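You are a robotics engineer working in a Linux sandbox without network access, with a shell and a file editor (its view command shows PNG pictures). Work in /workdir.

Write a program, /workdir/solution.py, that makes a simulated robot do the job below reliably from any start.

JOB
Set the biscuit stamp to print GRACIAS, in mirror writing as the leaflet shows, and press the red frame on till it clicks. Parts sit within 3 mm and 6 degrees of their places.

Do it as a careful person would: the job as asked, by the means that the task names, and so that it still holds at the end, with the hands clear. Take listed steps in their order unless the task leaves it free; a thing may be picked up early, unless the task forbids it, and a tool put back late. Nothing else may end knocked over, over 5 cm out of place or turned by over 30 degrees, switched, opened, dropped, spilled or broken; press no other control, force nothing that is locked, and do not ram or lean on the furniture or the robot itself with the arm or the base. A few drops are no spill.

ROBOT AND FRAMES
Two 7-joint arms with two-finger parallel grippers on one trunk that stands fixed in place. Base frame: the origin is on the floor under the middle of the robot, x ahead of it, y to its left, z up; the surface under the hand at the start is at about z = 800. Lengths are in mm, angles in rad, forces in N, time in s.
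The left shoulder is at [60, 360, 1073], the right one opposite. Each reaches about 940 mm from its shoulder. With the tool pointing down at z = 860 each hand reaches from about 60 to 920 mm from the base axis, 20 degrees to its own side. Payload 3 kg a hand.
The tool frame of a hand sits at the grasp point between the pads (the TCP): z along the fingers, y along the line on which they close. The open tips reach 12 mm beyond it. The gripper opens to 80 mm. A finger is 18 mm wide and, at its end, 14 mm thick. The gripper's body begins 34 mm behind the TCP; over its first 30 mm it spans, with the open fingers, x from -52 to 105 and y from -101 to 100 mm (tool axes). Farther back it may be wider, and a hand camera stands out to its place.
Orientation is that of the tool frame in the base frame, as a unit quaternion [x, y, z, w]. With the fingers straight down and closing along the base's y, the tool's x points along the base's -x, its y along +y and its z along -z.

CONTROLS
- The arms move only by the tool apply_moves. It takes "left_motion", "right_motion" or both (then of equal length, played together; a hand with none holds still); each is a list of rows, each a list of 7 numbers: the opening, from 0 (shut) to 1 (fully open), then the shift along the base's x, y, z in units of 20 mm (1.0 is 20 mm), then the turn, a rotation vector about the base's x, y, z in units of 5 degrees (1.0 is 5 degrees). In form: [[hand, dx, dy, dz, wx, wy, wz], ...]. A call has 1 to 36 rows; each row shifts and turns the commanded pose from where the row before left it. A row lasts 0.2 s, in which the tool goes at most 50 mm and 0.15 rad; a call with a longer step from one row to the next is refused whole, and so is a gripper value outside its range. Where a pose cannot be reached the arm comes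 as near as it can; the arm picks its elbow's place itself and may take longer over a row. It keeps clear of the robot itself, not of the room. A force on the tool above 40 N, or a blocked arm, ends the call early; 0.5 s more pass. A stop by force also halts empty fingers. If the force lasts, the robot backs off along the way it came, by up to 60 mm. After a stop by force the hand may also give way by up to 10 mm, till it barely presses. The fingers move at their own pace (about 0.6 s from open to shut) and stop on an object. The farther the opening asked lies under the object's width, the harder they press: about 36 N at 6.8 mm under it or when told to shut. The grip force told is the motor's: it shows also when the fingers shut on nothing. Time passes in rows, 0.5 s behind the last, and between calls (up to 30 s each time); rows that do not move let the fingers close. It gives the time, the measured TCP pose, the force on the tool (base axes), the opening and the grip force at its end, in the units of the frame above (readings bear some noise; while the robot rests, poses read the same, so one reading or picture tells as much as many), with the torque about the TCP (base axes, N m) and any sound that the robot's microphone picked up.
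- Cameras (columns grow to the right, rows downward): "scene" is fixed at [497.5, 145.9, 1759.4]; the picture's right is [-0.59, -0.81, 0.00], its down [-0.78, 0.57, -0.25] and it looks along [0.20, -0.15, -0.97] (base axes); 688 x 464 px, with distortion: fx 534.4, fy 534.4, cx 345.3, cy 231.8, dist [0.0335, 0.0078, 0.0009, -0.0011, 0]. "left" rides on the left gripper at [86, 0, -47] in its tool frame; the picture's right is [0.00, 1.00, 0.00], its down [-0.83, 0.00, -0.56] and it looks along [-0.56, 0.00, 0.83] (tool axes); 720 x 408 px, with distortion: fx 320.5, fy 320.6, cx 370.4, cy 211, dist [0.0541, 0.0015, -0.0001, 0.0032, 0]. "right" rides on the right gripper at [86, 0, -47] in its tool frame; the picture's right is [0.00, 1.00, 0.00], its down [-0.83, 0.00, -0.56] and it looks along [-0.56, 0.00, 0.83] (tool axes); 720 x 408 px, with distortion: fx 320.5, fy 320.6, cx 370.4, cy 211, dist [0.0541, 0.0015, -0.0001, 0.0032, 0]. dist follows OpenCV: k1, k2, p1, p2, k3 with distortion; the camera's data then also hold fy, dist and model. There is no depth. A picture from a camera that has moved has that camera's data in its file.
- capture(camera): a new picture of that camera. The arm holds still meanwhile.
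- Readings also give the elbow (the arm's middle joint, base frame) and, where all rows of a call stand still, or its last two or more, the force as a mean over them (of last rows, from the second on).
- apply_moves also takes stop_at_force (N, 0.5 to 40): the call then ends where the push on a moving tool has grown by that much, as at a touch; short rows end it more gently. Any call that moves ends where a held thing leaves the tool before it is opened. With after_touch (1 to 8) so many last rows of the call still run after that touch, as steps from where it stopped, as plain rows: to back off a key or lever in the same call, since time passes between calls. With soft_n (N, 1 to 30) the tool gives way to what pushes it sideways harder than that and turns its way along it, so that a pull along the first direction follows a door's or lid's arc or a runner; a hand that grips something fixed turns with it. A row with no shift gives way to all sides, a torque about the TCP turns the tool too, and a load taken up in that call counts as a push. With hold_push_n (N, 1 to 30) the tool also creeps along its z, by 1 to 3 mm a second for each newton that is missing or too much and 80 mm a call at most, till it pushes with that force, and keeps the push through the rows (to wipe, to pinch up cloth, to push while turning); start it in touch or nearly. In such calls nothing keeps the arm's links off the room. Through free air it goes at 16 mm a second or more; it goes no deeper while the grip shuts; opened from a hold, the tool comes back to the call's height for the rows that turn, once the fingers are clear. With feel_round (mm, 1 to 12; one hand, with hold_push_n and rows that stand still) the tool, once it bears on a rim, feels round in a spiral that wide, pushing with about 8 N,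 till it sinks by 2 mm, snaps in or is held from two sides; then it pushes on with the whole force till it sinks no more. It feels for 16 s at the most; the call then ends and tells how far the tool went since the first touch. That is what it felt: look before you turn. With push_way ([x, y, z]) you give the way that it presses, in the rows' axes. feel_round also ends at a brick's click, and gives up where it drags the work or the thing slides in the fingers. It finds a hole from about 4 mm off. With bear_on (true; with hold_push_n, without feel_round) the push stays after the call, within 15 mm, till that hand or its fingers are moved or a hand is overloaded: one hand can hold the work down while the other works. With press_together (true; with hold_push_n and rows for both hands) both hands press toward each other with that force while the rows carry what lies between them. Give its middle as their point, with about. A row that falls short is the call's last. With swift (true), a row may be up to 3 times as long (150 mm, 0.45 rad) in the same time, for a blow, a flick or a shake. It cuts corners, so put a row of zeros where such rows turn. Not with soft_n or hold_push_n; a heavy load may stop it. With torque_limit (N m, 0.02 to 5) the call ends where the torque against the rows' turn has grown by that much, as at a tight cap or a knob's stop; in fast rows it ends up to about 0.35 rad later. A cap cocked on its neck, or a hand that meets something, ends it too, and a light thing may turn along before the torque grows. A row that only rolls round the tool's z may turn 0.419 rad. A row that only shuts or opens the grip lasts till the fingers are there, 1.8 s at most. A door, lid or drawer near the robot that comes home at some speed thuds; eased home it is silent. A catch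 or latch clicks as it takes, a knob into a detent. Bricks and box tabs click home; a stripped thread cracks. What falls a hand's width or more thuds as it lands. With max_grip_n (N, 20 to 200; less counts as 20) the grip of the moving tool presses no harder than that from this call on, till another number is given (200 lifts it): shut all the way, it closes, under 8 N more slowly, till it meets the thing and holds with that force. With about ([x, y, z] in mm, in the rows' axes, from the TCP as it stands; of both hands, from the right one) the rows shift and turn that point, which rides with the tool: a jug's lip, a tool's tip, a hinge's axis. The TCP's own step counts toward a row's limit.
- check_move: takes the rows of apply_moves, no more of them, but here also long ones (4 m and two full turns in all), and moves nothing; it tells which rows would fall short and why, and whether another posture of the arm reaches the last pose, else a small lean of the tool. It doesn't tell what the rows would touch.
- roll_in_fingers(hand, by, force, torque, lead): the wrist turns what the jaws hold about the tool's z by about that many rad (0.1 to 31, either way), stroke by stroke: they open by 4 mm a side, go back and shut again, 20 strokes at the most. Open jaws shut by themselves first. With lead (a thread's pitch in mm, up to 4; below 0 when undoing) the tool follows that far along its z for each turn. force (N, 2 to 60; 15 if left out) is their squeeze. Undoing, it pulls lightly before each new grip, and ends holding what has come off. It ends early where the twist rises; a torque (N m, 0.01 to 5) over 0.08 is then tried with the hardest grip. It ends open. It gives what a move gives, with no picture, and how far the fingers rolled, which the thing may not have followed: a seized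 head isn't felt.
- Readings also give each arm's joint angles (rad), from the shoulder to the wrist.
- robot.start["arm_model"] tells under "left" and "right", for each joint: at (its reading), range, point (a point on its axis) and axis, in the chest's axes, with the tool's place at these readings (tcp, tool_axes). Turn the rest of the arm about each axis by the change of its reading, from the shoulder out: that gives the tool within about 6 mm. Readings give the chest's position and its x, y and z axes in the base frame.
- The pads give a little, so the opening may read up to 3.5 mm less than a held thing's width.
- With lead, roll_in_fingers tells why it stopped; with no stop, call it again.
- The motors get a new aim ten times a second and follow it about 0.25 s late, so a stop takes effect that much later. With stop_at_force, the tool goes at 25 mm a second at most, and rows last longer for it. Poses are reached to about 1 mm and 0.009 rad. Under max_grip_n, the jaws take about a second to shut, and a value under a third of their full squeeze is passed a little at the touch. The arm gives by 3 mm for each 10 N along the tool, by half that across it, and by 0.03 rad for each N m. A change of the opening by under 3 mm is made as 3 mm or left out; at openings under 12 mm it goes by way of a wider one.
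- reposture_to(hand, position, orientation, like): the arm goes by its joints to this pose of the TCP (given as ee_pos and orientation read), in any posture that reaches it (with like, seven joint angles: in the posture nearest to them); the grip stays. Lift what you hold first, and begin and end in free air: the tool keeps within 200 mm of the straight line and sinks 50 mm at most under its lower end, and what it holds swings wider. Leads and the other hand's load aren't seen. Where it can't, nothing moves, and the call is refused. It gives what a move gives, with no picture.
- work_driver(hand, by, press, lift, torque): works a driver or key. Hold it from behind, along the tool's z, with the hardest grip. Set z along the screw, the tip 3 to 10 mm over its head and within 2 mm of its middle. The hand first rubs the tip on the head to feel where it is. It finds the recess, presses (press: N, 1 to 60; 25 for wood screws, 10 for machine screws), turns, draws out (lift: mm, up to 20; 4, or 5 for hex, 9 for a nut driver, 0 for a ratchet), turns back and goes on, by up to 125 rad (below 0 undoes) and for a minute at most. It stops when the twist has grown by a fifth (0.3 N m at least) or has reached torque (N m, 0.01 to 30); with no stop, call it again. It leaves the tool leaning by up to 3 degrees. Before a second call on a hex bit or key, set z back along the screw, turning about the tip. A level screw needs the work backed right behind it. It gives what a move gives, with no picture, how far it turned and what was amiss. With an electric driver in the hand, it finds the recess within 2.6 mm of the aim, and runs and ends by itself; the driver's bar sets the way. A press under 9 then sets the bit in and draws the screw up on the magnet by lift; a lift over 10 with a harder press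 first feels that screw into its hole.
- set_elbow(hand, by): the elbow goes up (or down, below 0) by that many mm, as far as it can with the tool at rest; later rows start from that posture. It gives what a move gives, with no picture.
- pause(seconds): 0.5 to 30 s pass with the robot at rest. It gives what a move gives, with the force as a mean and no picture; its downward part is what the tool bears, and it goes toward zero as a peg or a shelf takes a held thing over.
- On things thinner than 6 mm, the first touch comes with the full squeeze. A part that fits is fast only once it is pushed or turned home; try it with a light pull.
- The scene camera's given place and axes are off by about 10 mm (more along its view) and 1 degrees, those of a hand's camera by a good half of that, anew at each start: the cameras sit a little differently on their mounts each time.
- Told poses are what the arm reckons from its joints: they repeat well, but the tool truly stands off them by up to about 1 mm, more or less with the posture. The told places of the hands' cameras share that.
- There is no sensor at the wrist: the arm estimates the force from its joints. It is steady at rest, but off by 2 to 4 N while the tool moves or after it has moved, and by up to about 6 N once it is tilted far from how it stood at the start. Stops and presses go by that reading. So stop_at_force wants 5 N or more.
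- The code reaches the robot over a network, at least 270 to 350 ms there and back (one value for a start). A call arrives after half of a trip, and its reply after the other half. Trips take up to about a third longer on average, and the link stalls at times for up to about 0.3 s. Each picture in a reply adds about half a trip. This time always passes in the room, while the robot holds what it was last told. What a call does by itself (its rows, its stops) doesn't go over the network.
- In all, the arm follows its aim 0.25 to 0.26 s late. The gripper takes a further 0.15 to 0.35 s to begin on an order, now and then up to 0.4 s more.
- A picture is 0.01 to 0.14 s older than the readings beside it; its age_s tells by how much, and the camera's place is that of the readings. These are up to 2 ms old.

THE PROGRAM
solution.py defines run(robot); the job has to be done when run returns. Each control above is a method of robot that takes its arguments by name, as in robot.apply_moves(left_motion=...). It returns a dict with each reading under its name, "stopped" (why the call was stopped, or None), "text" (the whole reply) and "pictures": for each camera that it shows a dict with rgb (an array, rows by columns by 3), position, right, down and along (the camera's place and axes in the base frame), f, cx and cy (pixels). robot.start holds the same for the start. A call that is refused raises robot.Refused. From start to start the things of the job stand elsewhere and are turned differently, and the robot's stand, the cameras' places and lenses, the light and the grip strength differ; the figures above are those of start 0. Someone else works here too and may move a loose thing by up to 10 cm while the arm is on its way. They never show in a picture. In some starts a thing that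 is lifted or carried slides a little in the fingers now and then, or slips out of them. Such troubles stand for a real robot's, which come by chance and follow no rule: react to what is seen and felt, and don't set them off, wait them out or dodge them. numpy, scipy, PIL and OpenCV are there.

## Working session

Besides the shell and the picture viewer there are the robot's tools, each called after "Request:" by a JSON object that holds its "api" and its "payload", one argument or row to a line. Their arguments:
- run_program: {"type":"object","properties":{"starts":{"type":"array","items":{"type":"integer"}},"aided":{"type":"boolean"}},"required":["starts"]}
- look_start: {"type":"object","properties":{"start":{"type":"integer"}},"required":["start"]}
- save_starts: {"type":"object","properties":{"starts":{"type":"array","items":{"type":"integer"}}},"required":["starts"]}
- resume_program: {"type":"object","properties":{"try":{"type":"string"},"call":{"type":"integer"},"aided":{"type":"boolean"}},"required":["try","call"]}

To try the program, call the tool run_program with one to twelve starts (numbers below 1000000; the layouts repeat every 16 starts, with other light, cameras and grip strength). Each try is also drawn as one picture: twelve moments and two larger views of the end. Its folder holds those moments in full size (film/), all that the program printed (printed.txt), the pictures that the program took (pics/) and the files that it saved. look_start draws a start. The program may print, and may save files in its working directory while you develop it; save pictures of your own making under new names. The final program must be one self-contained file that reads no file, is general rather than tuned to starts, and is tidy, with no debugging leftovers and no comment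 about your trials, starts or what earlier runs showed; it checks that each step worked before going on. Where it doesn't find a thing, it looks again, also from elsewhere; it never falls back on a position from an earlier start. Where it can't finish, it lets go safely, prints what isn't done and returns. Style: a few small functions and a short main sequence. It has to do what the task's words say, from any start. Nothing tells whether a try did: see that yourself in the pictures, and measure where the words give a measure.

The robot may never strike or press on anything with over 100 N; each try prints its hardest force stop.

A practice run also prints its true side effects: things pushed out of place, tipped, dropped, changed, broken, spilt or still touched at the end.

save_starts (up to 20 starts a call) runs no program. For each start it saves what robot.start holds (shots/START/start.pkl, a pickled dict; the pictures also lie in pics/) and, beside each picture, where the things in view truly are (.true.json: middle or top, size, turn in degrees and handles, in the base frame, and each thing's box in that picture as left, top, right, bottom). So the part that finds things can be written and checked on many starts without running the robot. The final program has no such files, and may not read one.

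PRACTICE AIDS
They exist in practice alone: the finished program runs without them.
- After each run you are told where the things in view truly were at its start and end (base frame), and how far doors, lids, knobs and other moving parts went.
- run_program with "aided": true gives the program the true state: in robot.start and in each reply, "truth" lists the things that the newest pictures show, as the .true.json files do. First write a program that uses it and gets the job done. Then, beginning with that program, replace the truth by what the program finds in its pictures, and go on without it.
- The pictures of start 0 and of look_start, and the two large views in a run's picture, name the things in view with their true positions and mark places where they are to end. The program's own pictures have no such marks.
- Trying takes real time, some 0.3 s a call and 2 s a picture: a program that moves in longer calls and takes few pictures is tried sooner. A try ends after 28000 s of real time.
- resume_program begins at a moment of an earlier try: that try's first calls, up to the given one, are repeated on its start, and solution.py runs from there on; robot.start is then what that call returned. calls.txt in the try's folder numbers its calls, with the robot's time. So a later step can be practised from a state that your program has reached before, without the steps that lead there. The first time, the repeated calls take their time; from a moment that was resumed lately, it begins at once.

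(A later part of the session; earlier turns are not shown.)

```bash
cd /workdir && cat src/c_find.py
```

```text
# ---------------------------------------------------------------- finding things

CLOSE = (8, 6, 4, 3, 2, 2)  # how many pixels edges are sought, step by step, in a close picture


def gather(views, colour, points):
    """How much each point has a colour in each view; nan where it does not show."""
    uvs = [view.project(points) for view in views]
    return np.array([np.where(v.shows(uv), sample(v.map(colour), uv), np.nan) for v, uv in zip(views, uvs)])


def mean_of(values, weights=1.0):
    weights = np.isfinite(values) * weights
    return (np.nan_to_num(values) * weights).sum(0) / np.maximum(weights.sum(0), 1e-6)


def mostly(values):
    """A mean over views in which the few that say no count for more."""
    return mean_of(values, 1 / (np.nan_to_num(values) + 0.25))


def find_board(views):
    """The green board, with its y axis toward the leaflet."""
    points = grid(np.arange(200, 1200, 2), np.arange(-700, 700, 2), TABLE + 12)
    mask = cv2.morphologyEx(np.uint8(mean_of(gather(views, green, points)) > 0.5), cv2.MORPH_OPEN, disc(2))
    outlines = cv2.findContours(mask, cv2.RETR_EXTERNAL, cv2.CHAIN_APPROX_SIMPLE)[0]
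    (j, i), size, angle = cv2.minAreaRect(max(outlines, key=cv2.contourArea))
    yaw = 90 - angle if size[0] > size[1] else -angle
    poses = [shift(*points[round(i), round(j)]) @ turn(z=yaw + half) for half in (0, 180)]
    beyond = grid(np.arange(-150, 150, 10), np.arange(200, 280, 10), 30)
    return Thing(BOARD, max(poses, key=lambda T: mean_of(gather(views, pale, apply(T, beyond))).mean()))


def calibrate(views, cameras):
    """Find the board, and correct the cameras till all views agree on it."""
    board = find_board([view for view in views if view.camera.name != "scene"])
    fit([board], views, (30, 20, 12, 6, 3, 2, 2), cameras=cameras, firmness=(0.01, 0.01, 3, 10, 10, 0.01))
    fit([board], views, (3, 2, 2), cameras=views, firmness=(10, 10, 10, 30, 30, 30))
    top = apply(board.pose, grid(np.arange(-200, 200, 10), np.arange(-120, 120, 10), 0))
    for camera in cameras:
        own = [view for view in views if view.camera is camera]
        camera.cast = (np.nanmedian(gather(own, lambda v: v.warmth, top)) + 0.53,
                       np.nanmedian(gather(own, lambda v: v.blue, top)) + 0.25)
    return board


def redness(frame, views):
    """How well the outline of the frame agrees with what is red in the pictures."""
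    both, either = 0, 1e-6
    for view in views:
        mask, red = np.zeros_like(view.open), view.map(scarlet) * view.open
        for part in frame.shape.boxes:
            cv2.fillConvexPoly(mask, view.outline(apply(frame.pose, corners([part]))), 1)
        near = cv2.dilate(mask, np.ones((41, 41)))
        both, either = both + (mask * red).sum(), either + np.maximum(mask * view.open, red * near).sum()
    return both / either


def best_fit(shape, guesses, views, reaches, others=(), support=lambda thing: 0, **options):
    """The fit, from several first guesses, that edges and other support speak for most; and the share of its edges that agree."""
    things = [Thing(shape, T) for T in guesses]
    fits = [(thing, fit([thing], views, reaches, others, **options)) for thing in things]
    return max(fits, key=lambda pair: pair[1] + support(pair[0]))


def find_leaflet(views, board):
    """The leaflet, which leans back from a foot behind the board."""
    def standing(x, y):
        return board.pose @ shift(x, y, -9) @ turn(52.4) @ shift(0, 163)

    def contrast(T, inside, outside):
        return np.subtract(*(mean_of(gather(views, pale, apply(T, points))).mean() for points in (inside, outside)))

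    foot, sides = grid(np.arange(-160, 160, 8), np.arange(2, 8, 2), 0), grid(np.array([-1, 1]), np.arange(-160, -60, 4), 0)
    y = max(range(140, 260, 3), key=lambda y: contrast(standing(0, y), foot - (0, 163, 0), -foot - (0, 163, 0)))
    x = max(range(-90, 90, 3), key=lambda x: contrast(standing(x, y), sides * (206, 1, 1), sides * (214, 1, 1)))
    leaflet = Thing(LEAFLET, standing(x, y))
    fit([leaflet], views, (5, 3, 2, 2), [board], firmness=(0.3, 0.3, 10, 10, 10, 0.3))
    return leaflet


def surface(board, points):
    """The height of the board or the table under each point."""
    return board.place[2] - 12 * (abs(apply(inv(board.pose), points)[..., :2]) > (220, 140)).any(-1)


def bench_map(views, colour, points, leaflet, blank):
    """How much each point has a colour from all sides, or blank; and where too few views show it clear of the leaflet."""
    shown = gather([view.without(leaflet) for view in views], colour, points)
    unknown = np.isfinite(shown).sum(0) < 2
    return np.where(unknown, blank, mostly(shown)).astype(np.float32), unknown


def narrow(colours, cells):
    """The map without what is wider than so many cells."""
    return cv2.morphologyEx(colours, cv2.MORPH_TOPHAT, np.ones((cells + 1, cells + 1)))


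def table_map(views, colour, board, leaflet, height, gap, width):
    """A map, in the board's axes, of the things of a colour that reach this height and are under this width."""
    points = apply(board.pose, grid(np.arange(-420, 420, gap), np.arange(-350, 220, gap), 0))
    points[..., 2] = surface(board, points) + height
    colours, unknown = bench_map(views, colour, points, leaflet, 1)
    return narrow(colours, width // gap) * ~unknown, points


def find_bar(colours, points, length, width):
    """The pose, on the table, of the rectangle that stands out best on a map with 2 mm cells."""
    best = -1, None
    for yaw in range(0, 180, 3):
        along, across, _ = np.moveaxis(abs(apply(turn(z=-yaw), grid(*[np.arange(-110, 111, 2)] * 2, 0))), -1, 0)
        inner = (along < length / 2) & (across < width / 2)
        outer = (along < length / 2 + 10) & (across < width / 2 + 10) & ~inner
        scores = cv2.filter2D(colours, -1, inner / inner.sum() - 0.7 * outer / outer.sum())
        if scores.max() > best[0]:
            best = scores.max(), shift(*points[np.unravel_index(scores.argmax(), scores.shape)][:2], TABLE) @ turn(z=yaw)
    way = points[1, 0] - points[0, 0]
    return best[1] @ turn(z=np.degrees(np.arctan2(way[1], way[0])))


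def find_block(views, board, leaflet, others):
    """The block, with tiles in those pockets that have their colour; and the share of its edges that agree."""
    T = find_bar(*table_map(views, foreign, board, leaflet, 18, 2, 90), 190, 56)
    guesses = [T @ shift(z=z) @ turn(y=tilt) for z, tilt in ((39, 0), (51, 0), (48, 5), (48, -5))]
    T = best_fit(TRAY, guesses, views, (10, 6, 4, 3, 2), others)[0].pose
    tops = [apply(T, grid(np.arange(x - 6, x + 7), np.arange(-8, 9), 8)) for x in POCKETS]
    shape = stamp([i for i, top in enumerate(tops) if mostly(gather(views, cream, top)).mean() > 0.6])
    roll = np.degrees(np.arcsin(T[2, 1]))
    return best_fit(shape, [T @ turn(a) @ shift(x) for a in (0, -roll) for x in (-1.5, 0, 1.5)], views, (3, 2, 1.5, 1.5), others)


def find_frame(views, board, leaflet, others):
    """The frame, whichever way up, from the cloud of points that look red from all sides."""
    layers = [apply(board.pose, grid(np.arange(-420, 420, 2), np.arange(-350, 220, 2), z)) for z in range(-12, 92, 4)]
    red = np.array([bench_map(views, scarlet, layer, leaflet, 0)[0] for layer in layers])
    T = find_bar(narrow(red[3:].max(0), 40), layers[0], 171, 44)
    spots = np.array([inv(board.pose) @ T @ shift(0, y, z) for y, z in product(range(-27, 28, 3), range(9, 85, 3))])
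    turns = np.array([turn(y=pitch) @ turn(roll) for pitch, roll in product(range(-24, 25, 4), range(-90, 90, 10))])
    poses = (spots[:, None] @ turns).reshape(-1, 4, 4)

    def share(points):
        x, y, z = np.moveaxis(points @ poses[:, :3, :3].transpose(0, 2, 1) + poses[:, None, :3, 3], -1, 0)
        return map_coordinates(red, [(z + 12) / 4, (x + 420) / 2, (y + 350) / 2], order=1).mean(1)

    scores = share(lattice(*box(80, 20, -7, 7), 40)) - 0.5 * share(lattice(*box(80, 28, -16, 16), 40))
    best = {np.where(poses[:, 2, 3] < height, scores, -1).argmax() for height in (5, 14, 26, 90)}
    guesses = [board.pose @ poses[i] @ shift(x, y) @ turn(roll) @ shift(z=-10)
               for i, x, y, roll in product(best, (-4, 4), (-2, 2), (-6, 6, 174, 186))]
    return best_fit(FRAME, guesses, views, (5, 4, 3, 2, 1.5, 1.5), others, lambda frame: redness(frame, views))


# ---------------------------------------------------------------- letter tiles

def arc(x, y, rx, ry, first, last):
    angles = np.radians(np.linspace(first, last, 24))
    return list(np.c_[x + rx * np.cos(angles), y + ry * np.sin(angles)])


BOWL = [(4.6, -8.2), (4.6, 8.1)] + arc(-1, 3.75, 4.2, 4.35, 90, 270) + [(4.6, -0.6)]
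HOOK = [(-4.5, 5.3), (-2.5, 7.5), (0, 8), (3, 7.4), (4.8, 4.3), (4, 1.5), (0, 0)]
STROKES = {  # the middle lines of the mirrored letters, as seen from above
    "G": [arc(0, 0, 6, 8.2, 135, -180) + [(0, -0.5)]],
    "R": [BOWL, [(-0.4, -1), (-5.7, -8.2)]],
    "A": [[(-6.1, -8.2), (0, 8.2), (6.2, -8.2)], [(-4, -2.8), (4, -2.8)]],
    "C": [arc(-0.5, 0, 6, 8.2, 135, -135)],
    "I": [[(0, -8), (0, 8)], [(-3, 8.1), (3, 8.1)], [(-3, -8.1), (3, -8.1)]],
    "S": [HOOK, np.negative(HOOK)],
    "U": [[(5.1, 8.1)] + arc(0, -3, 5.1, 5.4, 0, -180) + [(-5.1, 8.1)]],
    "P": [BOWL],
    "E": [[(-5, 8.1), (4.8, 8.1), (4.8, -8.1), (-5, -8.1)], [(4.8, 0), (-3.3, 0)]],
}
REVERSIBLE = ("I", "S")
FACE = grid(np.arange(-10, 10.1, 0.5), np.arange(-12, 12.1, 0.5), 22.2)
RESTS = [turn(), turn(y=90), turn(y=-90), turn(90), turn(-90), turn(180)]
MIDDLE = np.array([0, 0, 10.5])


def glyph(letter):
    lines = [np.int32(np.array(line)[:, ::-1] * 10 + (100, 80)) for line in STROKES[letter]]
    return cv2.GaussianBlur(cv2.polylines(np.zeros((161, 201), np.float32), lines, False, 1, 26), (0, 0), 8)[::5, ::5].copy()


GLYPHS = {letter: glyph(letter) for letter in STROKES}


def read_letter(tile, views, others):
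    """Give a tile the letter on its face, and turn it so that this stands along its y axis.

    Returns how much the face speaks for the tile's pose: above zero for a clear letter, below for a blank.
    """
    keys = [(letter, way) for letter, way in product(GLYPHS, (1, -1)) if way == 1 or letter not in REVERSIBLE]
    points, scores, weights = apply(tile.pose, FACE), [np.zeros(len(keys))], [1e-6]
    for view, face in zip(views, gather(views, dark, points)):
        ray = view.pose[:3, 3] - tile.place
        facing = unit(ray) @ tile.pose[:3, 2]
        hidden = any(o.hides(points[::20, ::24].reshape(-1, 3), view.pose[:3, 3]).mean() > 0.3 for o in others)
        if facing > 0.3 and np.isfinite(face).all() and not hidden:
            scores.append([cv2.matchTemplate(np.float32(face[::way, ::way]), GLYPHS[letter], cv2.TM_CCOEFF_NORMED).max()
                           for letter, way in keys])
            weights.append((facing * view.focal[0] / norm(ray)) ** 2)
    matches = np.average(scores, 0, weights)
    if matches.max() > 0.65:
        tile.letter, way = keys[matches.argmax()]
        tile.pose = tile.pose @ turn(z=90 - 90 * way)
    return 0.5 * min(sum(weights), 1) * (matches.max() - 0.55)


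def patches(colours, points, axes):
    """Strength and pose, with its yaw up to a quarter turn, of each patch of a tile's size on a map in these axes."""
    strength = cv2.GaussianBlur(cv2.morphologyEx(colours, cv2.MORPH_OPEN, disc(5)), (0, 0), 6)
    found = []
    for i, j in np.argwhere((strength > 0.18) & (strength == cv2.dilate(strength, disc(13)))):
        patch = cv2.GaussianBlur(cv2.getRectSubPix(colours, (41, 41), (float(j), float(i))), (0, 0), 1)
        slope = np.dot((1, 1j), np.reshape(np.gradient(patch), (2, -1)))
        yaw = np.angle((abs(slope) ** 2 * np.exp(4j * np.angle(slope))).sum(), deg=True) / 4
        found.append((strength[i, j], placed(axes, points[i, j]) @ turn(z=yaw)))
    return found


def tile_spots(views, board, leaflet, block, known, least):
    """Where something like a tile lies on board, table or block that is not in the known relief; the clearest first."""
    colours, points = table_map(views, pale, board, leaflet, 15, 1, 44)
    found = patches(colours * (known.under(points, known.narrow) < points[..., 2] - 8), points, board.pose)
    below = 1
    for height in (10, 27):
        points = apply(block.pose, grid(np.arange(-110, 110), np.arange(-45, 45), height))
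        colours = below * bench_map(views, cream, points, leaflet, 0)[0] * (known.under(points, known.narrow) < points[..., 2] - 5)
        found += patches(colours, points, block.pose)
        below = cv2.dilate(cv2.morphologyEx(colours, cv2.MORPH_OPEN, disc(4)), disc(14))
    return [pose for strength, pose in sorted(found, key=lambda pair: -pair[0]) if strength > least]


def resting(T, point, height):
    """A tile turned like T, with its middle over the point and its lowest corner at this height."""
    middle, lowest = T[:3, :3] @ MIDDLE, (TILE.corners @ T[2, :3]).min()
    return placed(T, np.r_[point[:2] - middle[:2], height - lowest])


def settled(T):
    """How a tile that is let go at this pose comes to rest: tipped onto its nearest face."""
    axis = abs(T[2, :3]).argmax()
    tip = Rotation.align_vectors([(0, 0, 1)], [T[:3, axis] * np.sign(T[2, axis])])[0].as_rotvec()
    lowest = min(apply(T, TILE.corners), key=lambda corner: corner[2])
    return shift(*lowest) @ turn(*np.degrees(tip)) @ shift(*-lowest) @ T


def levelled(T):
    """The pose of a tile that is seen to be nearly level, made exactly so."""
    return settled(T) if abs(T[2, :3]).max() > 0.995 else T


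def find_tile(spot, views, relief, others):
    """The tile at a spot, or None: standing if that fits, else lying, else leaning on something. With its merit."""
    point, around = spot[:3, 3], apply(spot, grid(*[np.arange(-12, 13, 4)] * 2, 0))
    views = [view for view, shown in zip(views, gather(views, pale, around[2:5, 2:5])) if np.nan_to_num(shown).mean() > 0.5]
    heights = {3 * round((height - TABLE) / 3): height for height in relief.under(around, relief.heights).ravel()}.values()
    standing = [turn(z=yaw) @ rest for rest in RESTS[::5] for yaw in range(0, 180, 30)]
    lying = [turn(z=yaw) @ rest for rest in RESTS[1:4:2] for yaw in range(0, 360, 30)]
    leaning = [turn(*lean) @ T for T in standing[:6] + lying[::3] for lean in ((28, 0), (-28, 0), (0, 28), (0, -28))]
    best = 0.62, None
    if len(views) < 2:
        return best
    for turns, firmness in ((standing[:6:3], 1), (standing + lying, 1), (leaning, 0.05)):
        for T, height in product(turns, heights):
            tile = Thing(TILE, resting(spot @ T, point, height))
            agreement = fit([tile], views, (5, 4, 3, 2, 1.5), others, firmness=(0.1, 0.1, firmness, firmness, firmness, 0.05))
            if agreement > best[0] - 0.2 and apply(tile.pose, TILE.corners)[:, 2].min() > min(heights) - 4:
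                best = max(best, (agreement + read_letter(tile, views, others), tile), key=lambda pair: pair[0])
        if best[0] > 0.76:
            break
    return best


def holds(block, index, views, others):
    """Whether this letter of the word sits in its pocket."""
    tile, others = Thing(TILE, pockets(block, index)[0]), [*others, Thing(BLOCK, block.pose)]
    if mean_of(gather(views, cream, apply(tile.pose, FACE))).mean() < 0.4:
        return False
    fit([tile], views, (3, 2), others, firmness=(3,) * 6)
    read_letter(tile, views, others)
    return tile.letter == WORD[index] and sits_at(tile, pockets(block, index))


def bare_relief(board, leaflet):
    """The table with board and leaflet on it."""
    relief = Relief()
    relief.add(apply(board.pose, BOARD.corners))
    for y in range(-163, 163, 4):
        relief.add(apply(leaflet.pose, corners([((-211, y, 0), (211, y + 4, 0))])))
    relief.add(apply(leaflet.pose, corners([((-211, 163, 0), (211, 163, -90))])))
    return relief


def find_relief(views, board, leaflet, things):
    """All that stands about but for these things: what is small counts as low, what is wide or unseen as tall."""
    relief, movable = bare_relief(board, leaflet), Relief().among([*things, leaflet])
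    cells = grid(*(low + np.arange(2, size, 4) for low, size in zip(Relief.CORNER, Relief.SIZE)), TABLE)
    filled = movable.under(cells, movable.wide) == TABLE
    for level, width, overhang, height in ((16, 3, 0, 44), (45, 13, 2, 120)):
        points = cells + (0, 0, level)
        unseen = ~np.any([view.shows(view.project(points)) for view in views], 0)
        filled &= (mostly(gather(views, foreign, points)) > 0.45) | unseen
        filled = cv2.dilate(cv2.erode(np.uint8(filled), np.ones((width, width))), np.ones((width + 2 * overhang,) * 2)) > 0
        relief.heights = np.maximum(relief.heights, np.float32(TABLE + height * np.kron(filled, np.ones((4, 4)))))
    return relief
```

```bash
cd /workdir && cat src/d_arm.py src/e_plan.py
```

```text
# ---------------------------------------------------------------- room to move

class Relief:
    """The height of whatever stands on the table, as a map with 1 mm cells."""

    CORNER, SIZE = np.array([-100.0, -900.0]), (1400, 1800)

    def __init__(self, heights=None):
        self.heights = np.full(self.SIZE, TABLE, np.float32) if heights is None else heights.copy()

    def add(self, points):
        """Fill the outline of these points up to the highest of them."""
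        outline = cv2.convexHull(np.round(points[:, 1::-1] - self.CORNER[::-1]).astype(np.int32))
        patch = cv2.fillConvexPoly(np.zeros(self.SIZE, np.float32), outline, points[:, 2].max())
        np.maximum(self.heights, patch, out=self.heights)

    def among(self, things):
        """A copy with these things on it, widened by a narrow and by a wide margin."""
        relief = Relief(self.heights)
        for thing in things:
            for part in thing.shape.boxes:
                relief.add(apply(thing.pose, corners([part])))
        relief.narrow, relief.wide = (cv2.dilate(relief.heights, disc(r)) for r in (2, 8))
        return relief

    def under(self, points, heights):
        """How high the map is under each point."""
        i, j = (np.round(points[..., k] - self.CORNER[k]).astype(int).clip(0, self.SIZE[k] - 1) for k in (0, 1))
        return heights[i, j]

    def room(self, poses, points, heights):
        """For each pose, the least height of its points over the map."""
        points = points @ poses[:, :3, :3].transpose(0, 2, 1) + poses[:, None, :3, 3]
        return (points[..., 2] - self.under(points, heights)).min(-1)


def disc(radius):
    return cv2.getStructuringElement(cv2.MORPH_ELLIPSE, (2 * radius + 1, 2 * radius + 1))


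def finger_points(opening):
    """Points on both fingers in the tool frame; the fingers thicken toward the hand."""
    points = lattice((-9, 0, -34), (9, 1, 12), 6)
    points[:, 1] = opening / 2 + points[:, 1] * np.interp(points[:, 2], (-34, -6, 12), (28, 16, 14))
    return np.r_[points, points * (1, -1, 1)]


HAND = np.concatenate([lattice(*box(21, 102, -46, -34), 14), lattice(*box(32, 102, -100, -46), 28),
                       lattice((-52, -18, -80), (-30, 18, -35), 16), lattice((72, -20, -80), (110, 20, -39), 14),
                       lattice(*box(58, 58, -280, -100), 60)])
JOINT = np.array([(x, y, -55.0 if x or y else -80.0) for x, y in product((-60, 0, 60), repeat=2)])


# ---------------------------------------------------------------- arms

class Arm:
    """One arm with its hand and camera."""

    REACH, UPPER, FORE = 704.0, 326.6, 392.8
    UNITS = np.array([20.0, 20.0, 20.0, 5.0, 5.0, 5.0])

    def __init__(self, robot, name):
        self.robot, self.name, self.camera = robot, name, Camera(robot, name)
        model = robot.start["arm_model"][name]
        self.shoulder = np.add(robot.start["chest position"], model["point"][0])
        self.side = np.sign(self.shoulder[1])
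        self.sense = np.sign([model["axis"][0][2], -np.dot(model["axis"][6], model["tool_axes"][2])])
        self.twists = np.sort(np.degrees(model["range"][6]) * self.sense[1]) + (16, -16)
        self.read(robot.start)
        self.eye = inv(self.pose) @ told_pose(robot.start["pictures"][name])
        self.aim, self.settled, self.opening = self.pose, 3, 80.0
        self.load = self.hold = self.grasp = None

    def read(self, reply):
        self.pose = shift(*reply[self.name + "_ee_pos"])
        self.pose[:3, :3] = Rotation.from_quat(reply[self.name + "_orientation"]).as_matrix()
        self.width, self.joints, self.text = reply[self.name + "_width"], reply[self.name + "_joint angles"], reply["text"]

    def look(self):
        """A picture from the hand. Its camera's axes are told more finely than the tool's, its place less well."""
        view = self.camera.look()
        self.pose = placed(view.told @ inv(self.eye), self.pose[:3, 3])
        view.told = self.pose @ self.eye
        for finger in np.split(finger_points(self.width), 2):
            view.cover(apply(self.pose, finger))
        if self.load:
            self.load.pose = self.pose @ self.hold
        return view

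    def measure_load(self, view):
        """See how the load sits in the fingers: as it was taken or sunk a little, unless it has clearly moved further."""
        view, shape, half = copy(view), self.load.shape, self.grasp.width / 2 + 0.3
        view.told = self.eye
        view.uncover()
        fingers = [Thing(Shape("finger", [box(8.5, 14, -34, 11.5)]), shift(y=side * (half + 14))) for side in (-1, 1)]

        def support(thing):
            return redness(thing, [view]) if shape is FRAME else 0

        sunk = [shift(z=z) @ self.hold for z in (0, -1, 1.5, 3)]
        pivots = np.array([0, -1, 1]) * 170 / shape.corners.max()
        moved = [shift(x, 0, z) @ turn(y=a) @ self.hold for x, z, a in product((0, -3, 3), (0, -3, 3), pivots)]
        fits = [best_fit(shape, sunk, [view], CLOSE[2:], fingers, support, firmness=(5, 0.3, 1.5, 1.5, 15, 1.5)),
                best_fit(shape, moved, [view], CLOSE, fingers, support, firmness=(0.3, 0.3, 0.3, 1.5, 0.3, 1.5))]
        merits = [agreement + support(thing) for thing, agreement in fits]
        found, agreement = fits[int(merits[1] > merits[0] + 0.15)]
        note('load', agreement, step_between(self.hold, found.pose), *([] if found is fits[1][0] else ['alt', fits[1][1], step_between(self.hold, fits[1][0].pose)[::2]]), fits[0][1])
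        if agreement < 0.42:
            raise Trouble("the %s sits askew in the fingers" % shape.name)
        self.hold, self.load.pose = found.pose, self.pose @ found.pose

    def bearing(self, poses):
        return np.degrees(np.arctan2(poses[:, 1, 3] - self.shoulder[1], poses[:, 0, 3] - self.shoulder[0]))

    def coordinates(self, poses):
        """Place, swing from straight down, and yaw as the wrist can take it."""
        spin = Rotation.from_matrix(poses[:, :3, :3] @ DOWN[:3, :3])
        yaw = 2 * np.arctan2(*spin.as_quat()[:, 2:].T)
        swing = (spin * Rotation.from_rotvec(np.outer(-yaw, (0, 0, 1)))).as_rotvec()
        least = self.bearing(poses) + self.twists.mean() - 180
        return np.c_[poses[:, :3, 3], np.degrees(swing[:, :2]), least + (np.degrees(yaw) - least) % 360]

    def posture(self, poses):
        """For each pose, wrist, elbow and forearm axis with the elbow on top."""
        axis = poses[:, :3, 2]
        knuckle = poses[:, :3, 3] - 207 * axis
        forearm = knuckle - self.shoulder
        for _ in range(4):
            wrist = knuckle - 88 * unit(forearm - axis * dot(forearm, axis))
            span, out = norm(wrist - self.shoulder, axis=1)[:, None], unit(wrist - self.shoulder)
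            up = unit((0, 0, 1) - out * out[:, 2:])
            run = (span ** 2 + self.UPPER ** 2 - self.FORE ** 2) / (2 * span)
            rise = np.sqrt(np.maximum(self.UPPER ** 2 - run ** 2, 0))
            slope = np.arctan2(rise, span - run) + 0.21
            forearm = out * np.cos(slope) - up * np.sin(slope)
        return wrist, self.shoulder + out * run + up * rise, forearm

    def slack(self, poses):
        """For each pose, what is left to the arm's nearest limit, in mm or degrees."""
        wrist, _, forearm = self.posture(poses)
        span = norm(wrist - self.shoulder, axis=1)
        bend = np.degrees(np.arccos(dot(forearm, poses[:, :3, 2])[:, 0]))
        twist = np.degrees(np.arctan2(dot(forearm, poses[:, :3, 1]), -dot(forearm, poses[:, :3, 0])))[:, 0]
        twist = (-twist - self.twists.mean() + 180) % 360 + self.twists.mean() - 180
        plain = self.coordinates(poses)[:, 5] - self.bearing(poses)
        return np.min([self.REACH - span, span - 260, bend - 24, 115 - abs(twist - plain),
                       twist - self.twists[0], self.twists[1] - twist, 260 + self.side * poses[:, 1, 3]], 0)

    def room(self, poses, relief, opening):
        """For each pose, how far fingers, hand and arm stay above everything, margins taken off."""
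        wrist, elbow, _ = self.posture(poses)
        links = np.r_[np.linspace(wrist, elbow, 9), np.linspace(elbow, self.shoulder, 7)[1:4]][:, :, None] + JOINT
        return np.min([relief.room(poses, finger_points(opening), relief.narrow) - 1.5,
                       relief.room(poses, HAND, relief.wide) - 3,
                       (links[..., 2] - relief.under(links, relief.wide)).min((0, 2))], 0)

    def clearance(self, poses, relief):
        """The same for the hand as it is now, with what it holds."""
        room = self.room(poses, relief, max(self.width, self.opening))
        if self.load:
            room = np.minimum(room, relief.room(poses, apply(self.hold, self.load.shape.hull), relief.wide))
        return room

    @staticmethod
    def line(stops, detail=1):
        """Poses along straight lines through these coordinates, so many to a row."""
        steps = []
        for a, b in zip(stops, stops[1:]):
            rows = max(norm((b - a)[:3]) / 40, (norm((b - a)[3:5]) + abs(b - a)[5]) / 7.5, 1)
            steps += list(np.linspace(a, b, detail * int(np.ceil(rows)) + 1)[1:])
        return np.array([shift(*q[:3]) @ turn(*q[3:5]) @ turn(z=q[5]) @ DOWN for q in steps])

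    def route(self, goal, relief):
        """The shortest of a few ways to the goal that keeps the hand and its load clear."""
        ends = self.coordinates(np.array([self.pose, goal]))
        ways = [ends]
        for height, inset in product((890, 920, 960, 1020, 1110, 1160), (0, 0.12, 0.3)):
            over = [np.r_[q[:2] + inset * (self.shoulder[:2] - q[:2]), max(q[2], height), q[3:]] for q in ends]
            erect = [q * (1, 1, 1, 0, 0, 1) for q in over]
            ways += [[ends[0], *over, ends[1]], [ends[0], *erect, ends[1]]]
        for way in sorted(ways, key=lambda w: abs(np.diff(w, axis=0)).sum()):
            poses = np.r_[[self.pose], self.line(way, 4)]
            room = self.clearance(poses, relief)
            gone = np.r_[0, norm(np.diff(poses[:, :3, 3], axis=0), axis=1).cumsum()]
            need = np.minimum(np.minimum(room[0] + gone / 8, room[-1] + (gone[-1] - gone) / 8) - 1, 14)
            if (room >= need).all() and self.slack(poses).min() > min(-8, self.slack(poses[:1])[0] - 1):
                return self.line(way)
        raise Trouble("the %s hand finds no free way" % self.name)

    def follow(self, poses, **options):
        """Move through the poses, one a row, and tell whether the arm came through unhindered."""
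        rows = []
        for T in [*poses, poses[-1]]:
            step = np.round(step_between(self.aim, T) / self.UNITS, 2)
            self.aim = nudged(self.aim, step * self.UNITS)
            rows.append([self.opening / 80, *step.tolist()])
        for first in range(0, len(rows), 36):
            reply = self.robot.apply_moves(**{self.name + "_motion": rows[first:first + 36]}, **options)
            self.read(reply)
            if reply["stopped"] or "out of reach" in self.text:
                self.aim, self.settled = self.pose, 0
                self.check_load()
                return False
        # Rows count from the commanded pose, which is not told: it is averaged from the readings.
        self.settled = min(self.settled + 1, 4)
        self.aim = nudged(self.aim, step_between(self.aim, self.pose) / self.settled)
        self.check_load()
        return True

    def check_load(self):
        if self.load and "left the tool" in self.text:
            self.grip(0)
        if self.load and self.width < 10:
            lost, self.load = self.load, None
            raise Trouble("the %s slipped out of the fingers" % lost.shape.name)

    def unwind(self, relief):
        """Bring an elbow that has strayed back on top, where there is room for it."""
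        stray, here = abs(self.joints[2]), self.pose[None]
        if stray < 0.35 or self.clearance(here, relief)[0] < 20 + 40 * stray ** 2:
            return
        bearing = self.bearing(here)[0]
        first, last = np.radians([bearing, self.coordinates(here)[0, 5] - bearing]) * self.sense
        try:
            self.read(self.robot.reposture_to(
                hand=self.name, position=self.pose[:3, 3].tolist(), like=[first, 0.3, 0, self.joints[3], 0, 1.3, last],
                orientation=Rotation.from_matrix(self.pose[:3, :3]).as_quat().tolist()))
            self.aim, self.settled = self.pose, 0
        except self.robot.Refused:
            pass

    def go(self, goal, relief):
        """Move to the goal through free air."""
        for _ in range(2):
            self.follow(self.route(goal, relief))
            self.unwind(relief)
            if norm(step_between(self.pose, goal)) < 4:
                return
        raise Trouble("the %s hand did not get where it should" % self.name)

    def slide(self, goal, **options):
        """Move straight to the goal."""
        return self.follow(self.line(self.coordinates(np.array([self.pose, goal]))), **options)

    def lower(self, goal, step, force):
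        """Move straight to the goal in short rows, and tell whether nothing was in the way."""
        way = step_between(self.pose, goal)
        count = int(max(norm(way[:3]) / step, norm(way[3:]) / 4)) + 1
        return self.follow([nudged(self.pose, way * (k + 1) / count) for k in range(count)], stop_at_force=force)

    def grip(self, opening):
        self.opening = opening
        self.read(self.robot.apply_moves(**{self.name + "_motion": [[opening / 80, 0, 0, 0, 0, 0, 0]]}))

    def seize(self, thing, grasp):
        """Shut the fingers on a thing, which comes to their middle, and make sure that they hold it."""
        self.grip(0)
        note('width', self.width, grasp.width)
        if abs(self.width - grasp.width) > (3 if grasp.neat else 9):
            self.grip(grasp.opening)
            raise Trouble("the fingers did not get hold of the " + thing.shape.name)
        hold, middle = inv(grasp.squared), thing.shape.corners.mean(0)
        self.hold = placed(hold, apply(inv(self.pose) @ thing.pose, middle) * (1, 0, 1) - hold[:3, :3] @ middle)
        self.load, self.grasp = thing, grasp

    def rise(self):
        """Take a hand that is down among the parts straight up."""
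        if self.pose[2, 3] < TABLE + 110:
            self.slide(shift(z=50) @ self.pose)

    def park(self, relief):
        goal = shift(620, 480 * self.side, 1130) @ turn(z=-90 * self.side) @ DOWN
        if norm(step_between(self.pose, goal)) > 4:
            self.go(goal, relief)

    def lookouts(self, point, distances, relief):
        """Poses within reach from which the camera looks at the point."""
        poses = []
        for distance, yaw, pitch, roll in product(distances, range(0, 360, 15), (-10, 5, 20, 34), (-15, 0, 15)):
            T = turn(z=yaw) @ DOWN @ turn(roll, pitch)
            poses.append(placed(T, point - apply(T @ self.eye, (0, 0, distance))))
        poses = np.array(poses)
        poses = poses[self.slack(poses) > 5]
        return poses[self.clearance(poses, relief) > 20] if len(poses) else poses


# ---------------------------------------------------------------- planning

# The tool's pose on the part, and that pose once the pads have squared the part up.
Grasp = namedtuple("Grasp", "pose squared width opening cost neat")


def grasps(axis, width, low, high, lifts, steepness=(-2, 2), neat=True):
    """Grasps that close along one axis of a part and keep the finger tips from passing a box."""
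    middle, half, found = np.add(high, low) / 2, np.subtract(high, low) / 2, []
    for angle, y, lift in product(range(0, 360, 10), np.eye(3)[axis] * [[1], [-1]], lifts):
        z = apply(turn(*angle * y), np.eye(3)[axis - 1])
        T = shift(*middle + np.clip(2 * z, -1, 1) * (half - 12 * abs(z) - 9 * abs(np.cross(y, z))) - lift * z)
        T[:3, :3] = np.c_[np.cross(y, z), y, z]
        if steepness[0] < -z[2] < steepness[1]:
            found.append(Grasp(T, T, width, width + 12, 0.8 * lift / max(*lifts, 1), neat))
    return found


def askew(grasp, roll, yaw, x):
    """A grasp whose pads meet a tile at an angle or off its middle; good enough to get it out of a tight place."""
    skew = np.hypot(roll, yaw)
    opening, cost = 3 * round((grasp.width + 9 + skew / 5) / 3), grasp.cost + (skew / 16) ** 2 + abs(x) / 8
    return Grasp(grasp.pose @ turn(roll, 0, yaw) @ shift(x), grasp.pose, grasp.width, opening, cost, False)


def touch(T, opening, side):
    """The hand turned like T, with the lowest edge of a finger tip on the origin."""
    tip = np.array([0, side * (opening / 2 + 7), 12]) - np.sign(T[2, :3].round(2)) * (9, 7 if side else 14, 0)
    return Grasp(placed(T, -apply(T, tip)), None, 0, opening, abs(side) / 2 + 4 * abs(T[2, 1]), False)


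GRASPS = {
    "tile": grasps(1, 22, (-10, 0, 14), (10, 0, 20), (0,), (0.7, 2)) + grasps(1, 22, (-6, 0, 13), (6, 0, 20), (0,), (0.4, 0.7))
    + grasps(1, 26, (-5, 0, 1), (5, 0, 21), (0, 5), (-2, 0.4))
    + grasps(0, 18, (0, -7, 6), (0, 7, 17), (0, 4, 8)) + grasps(2, 23.5, (-5, -7, 11.7), (5, 7, 11.7), (0, 5)),
    "frame": [g for x in (0, -55, 55) for g in grasps(1, 44, (x - 12, 0, 5), (x + 12, 0, 19), (0, 4, 9), (0.8, 2), x == 0)]
    + grasps(1, 44, (-12, 0, 0), (12, 0, 14), (0, 4), (-2, -0.8), False)
    + [g for x in (-55, 55) for g in grasps(2, 19.5, (x - 9, -10, 10), (x + 9, 10, 10), (0, 5), neat=False) if abs(g.pose[1, 2]) > 0.95],
    "block": grasps(1, 56, (-12, 0, -30), (12, 0, -12), (0, 7), (0.8, 2)),
}
ASKEW = [askew(*choice) for choice in product(GRASPS["tile"], (-22, -11, 0, 11, 22), (-30, -15, 0, 15, 30), (-3, 0, 3))]
TOUCHES = [touch(turn(z=yaw) @ DOWN @ turn(roll, pitch), *finger)
           for yaw, roll, pitch, finger in product(range(0, 360, 15), (-12, 0, 12), range(-45, 46, 15), ((0, 0), (80, -1), (80, 1)))]
LEANS = [turn(), turn(20), turn(-20), turn(y=20), turn(y=-20)]


def merits(arms, poses, choices, relief):
    """For each arm, pose of a part and grasp: how good the hand's pose is, or minus infinity."""
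    tools = np.array(poses)[:, None] @ np.array([g.pose for g in choices])
    openings = np.array([g.opening for g in choices])
    lean = np.degrees(np.arccos(np.clip(-tools[..., 2, 2], -1, 1)))
    merit = np.full((len(arms), *lean.shape), -np.inf)
    for (arm, mine), opening in product(zip(arms, merit), set(openings)):
        chosen = (lean < 47) & (openings == opening)
        if chosen.any():
            slack, room = arm.slack(tools[chosen]), arm.room(tools[chosen], relief, opening)
            good = np.minimum(slack, 25) / 20 + np.minimum(room, 6) / 8 - (lean[chosen] / 25) ** 2 - 2
            mine[chosen] = np.where((slack > 0) & (room > 0), good, -np.inf)
    return merit - [g.cost for g in choices]


def offers(arms, thing, relief, least=-np.inf):
    """The best grasps, of at least this merit, at which a thing can be taken where it is; and their merits for each arm."""
    for choices in [GRASPS[thing.shape.name]] + [ASKEW] * (thing.shape is TILE):
        merit = merits(arms, [thing.pose], choices, relief)[:, 0]
        best = [i for i in np.argsort(-merit.max(0))[:80] if merit[:, i].max() > least]
        if best:
            return [choices[i] for i in best], merit[:, best]
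    raise NoWay("no hand can get at the " + thing.shape.name)


def free_spots(board, relief, count):
    """Level places far from all else, near the middle of the arms' reach."""
    points = apply(board.pose, grid(np.arange(-200, 201, 20), np.arange(-260, 101, 20), 0)).reshape(-1, 3)
    points[:, 2] = surface(board, points)
    around = points[:, None] + grid(*[np.arange(-120, 121, 6)] * 2, 0).reshape(-1, 3)
    rise, away = relief.under(around, relief.narrow) - around[..., 2], norm(around - points[:, None], axis=2)
    space = np.where(abs(rise) > 4, np.where(rise > 15, away, 2 * away), 120).min(1)
    merit, spots = np.minimum(space, 70) - norm(points[:, :2] - (600, 0), axis=1) / 8, []
    for _ in range(count):
        spots.append(points[merit.argmax()])
        merit[norm(points - spots[-1], axis=1) < 60] = -np.inf
    return spots


def level_places(shape, board, relief):
    """Places where a long part rests on one level with room round it, the handiest first."""
    low, high = shape.corners.min(0), shape.corners.max(0)
    base, around = (grid(np.linspace(-1, 1, 30) * (high[0] + m), np.linspace(-1, 1, 15) * (high[1] + m), low[2]) for m in (3, 22))
    places = []
    for x, y, yaw in product(range(-160, 161, 20), range(-240, 101, 20), range(0, 360, 15)):
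        T = board.pose @ shift(x, y) @ turn(z=yaw)
        T[2, 3] = surface(board, T[:3, 3]) - low[2]
        level = T[2, 3] + low[2]
        lowest, highest = relief.under(apply(T, base), relief.heights).min(), relief.under(apply(T, around), relief.narrow).max()
        if lowest > level - 3 and highest < level + 3:
            places.append((norm(T[:2, 3] - (600, 0)) + 0.7 * abs((yaw + 90) % 180 - 90) - 5 * level, T))
    return [T for _, T in sorted(places, key=lambda place: place[0])]


def spare_places(shape, board, relief, rests=RESTS[:1]):
    """Free places to put a part down."""
    if shape is not TILE:
        return level_places(shape, board, relief)[:150 if len(rests) > 1 else 16]
    return [resting(turn(z=yaw) @ rest, spot, spot[2])
            for spot, rest, yaw in product(free_spots(board, relief, 3), rests, range(0, 360, 30))]


def way_stations(arms, shape, goals, board, relief):
    """The goals, then the places from which one move leads there, then those two moves off; each with its worth."""
    worth = np.zeros(len(goals))
    yield goals, worth
    stops = spare_places(shape, board, relief, RESTS[:5])
    choices, leans = [g for g in GRASPS[shape.name] if g.neat and g.cost < 0.5], LEANS[:5 if shape is TILE else 1]
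    lifting = merits(arms, stops, choices, relief)
    for _ in range(3):
        values = (lifting + (merits(arms, goals, choices, relief) + worth[:, None]).max(1, keepdims=True)).max((0, 2))
        best = np.flatnonzero(np.isfinite(values))
        if not len(best):
            return
        goals = [leaned(stops[i], lean) for i in best for lean in leans]
        worth = np.array([values[i] - lean_of(lean) / 40 for i in best for lean in leans])
        yield goals, worth


def leaned(T, lean):
    return resting(T @ lean, apply(T, MIDDLE), apply(T, TILE.corners)[:, 2].min()) if lean_of(lean) else T


def plan(thing, arms, choices, merit, goals, board, relief):
    """The next move that brings a thing nearer to a goal: arm, grasp, where to take it, and whether that is a goal.

    Where no grasp suits both ends, the thing is set down on the way; a tile may be let go leaning, to tip over.
    """
    up = abs(thing.pose[2, :3]).argmax()
    for moves, (places, worth) in enumerate(way_stations(arms, thing.shape, goals, board, relief)):
        total = merits(arms, places, [g._replace(pose=g.squared) for g in choices], relief) + worth[:, None] + merit[:, None]
        plain = [T[2, up] * np.sign(thing.pose[2, up]) > 0.99 and apply(T, MIDDLE)[2] < TABLE + 30 for T in places]
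        total[:, ~np.array(plain)[:, None] & ~np.array([g.neat for g in choices])] = -np.inf
        if np.isfinite(total).any():
            arm, place, grasp = np.unravel_index(total.argmax(), total.shape)
            return arms[arm], choices[grasp], places[place], moves == 0
    raise NoWay("no hand can take the %s where it has to go" % thing.shape.name)


def top_of(tile, way):
    """Where a finger presses on a tile to draw it this way: behind the middle, so that it does not tip."""
    return shift(*(apply(tile.pose, MIDDLE) - 3 * unit(way))[:2], apply(tile.pose, TILE.corners)[:, 2].max())


def plan_drag(tile, arms, board, relief):
    """Arm, touch and way with which a finger tip can draw a tile from a tight place to a better one."""
    def ease(T):
        return np.clip(merits(arms, [T], GRASPS["tile"], relief).max(), -6, -1) - norm(T[:3, 3] - board.place) / 60

    middle, now, options = apply(tile.pose, MIDDLE), ease(tile.pose), []
    for angle, length in product(range(0, 360, 15), (30, 60)):
        way = length * (board.pose @ turn(z=angle))[:3, 0]
        steps = np.array([shift(*share * way) for share in np.linspace(0, 1, 7)])
        room, gain = relief.room(steps @ tile.pose, TILE.points, relief.narrow), ease(steps[-1] @ tile.pose) - now
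        if gain > 0.15 and room.min() > min(room[0], 0) - 3 and surface(board, middle + way) == surface(board, middle):
            merit = merits(arms, steps[::3] @ top_of(tile, way), TOUCHES, relief).min(1)
            arm, choice = np.unravel_index(merit.argmax(), merit.shape)
            options.append((merit.max() + gain, arms[arm], TOUCHES[choice], way))
    if not any(np.isfinite(option[0]) for option in options):
        raise NoWay("no finger can get at the tile")
    return max(options, key=lambda option: option[0])[1:]


def plan_handover(giver, taker, relief):
    """A pose in the air at which the other hand can take the frame by its top, beside the hand that holds it; and that grasp."""
    end, options = -55 if giver.grasp.pose[0, 3] > 0 else 55, []
    poses = np.array([shift(x, 0, z) @ turn(-90 * taker.side) @ turn(z=spin)
                      for x, z, spin in product(range(400, 701, 50), range(980, 1101, 40), range(0, 360, 30))])
    for grasp in (g for g in GRASPS["frame"] if norm(g.pose[:3, 3] - (end, 0, 17)) < 1):
        hands = (giver, poses @ inv(giver.hold)), (taker, poses @ grasp.pose), (taker, poses @ grasp.pose @ shift(z=-60))
        merit = np.min([np.minimum(arm.slack(T), arm.room(T, relief, 80) - 15) for arm, T in hands], 0).clip(max=25)
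        merit = np.where(merit > 0, merit - poses[:, 2, 3] / 10, -np.inf)
        options.append((merit.max(), poses[merit.argmax()], grasp))
    merit, pose, grasp = max(options, key=lambda option: option[0])
    if not np.isfinite(merit):
        raise NoWay("the hands can't pass the frame to each other")
    return pose, grasp


def pockets(block, index):
    """The poses in which a letter of the word may sit."""
    return [block.pose @ shift(POCKETS[index], 0, -9) @ turn(z=yaw) for yaw in (0, 180)[:1 + (WORD[index] in REVERSIBLE)]]


def seats(block):
    """The poses in which the frame may sit."""
    return [block.pose @ shift(z=-12) @ turn(z=yaw) for yaw in (0, 180)]


def sits_at(thing, poses, distance=3, angle=6):
    steps = np.array([step_between(T, thing.pose) for T in poses])
    return ((norm(steps[:, :3], axis=1) < distance) & (norm(steps[:, 3:], axis=1) < angle)).any()
```

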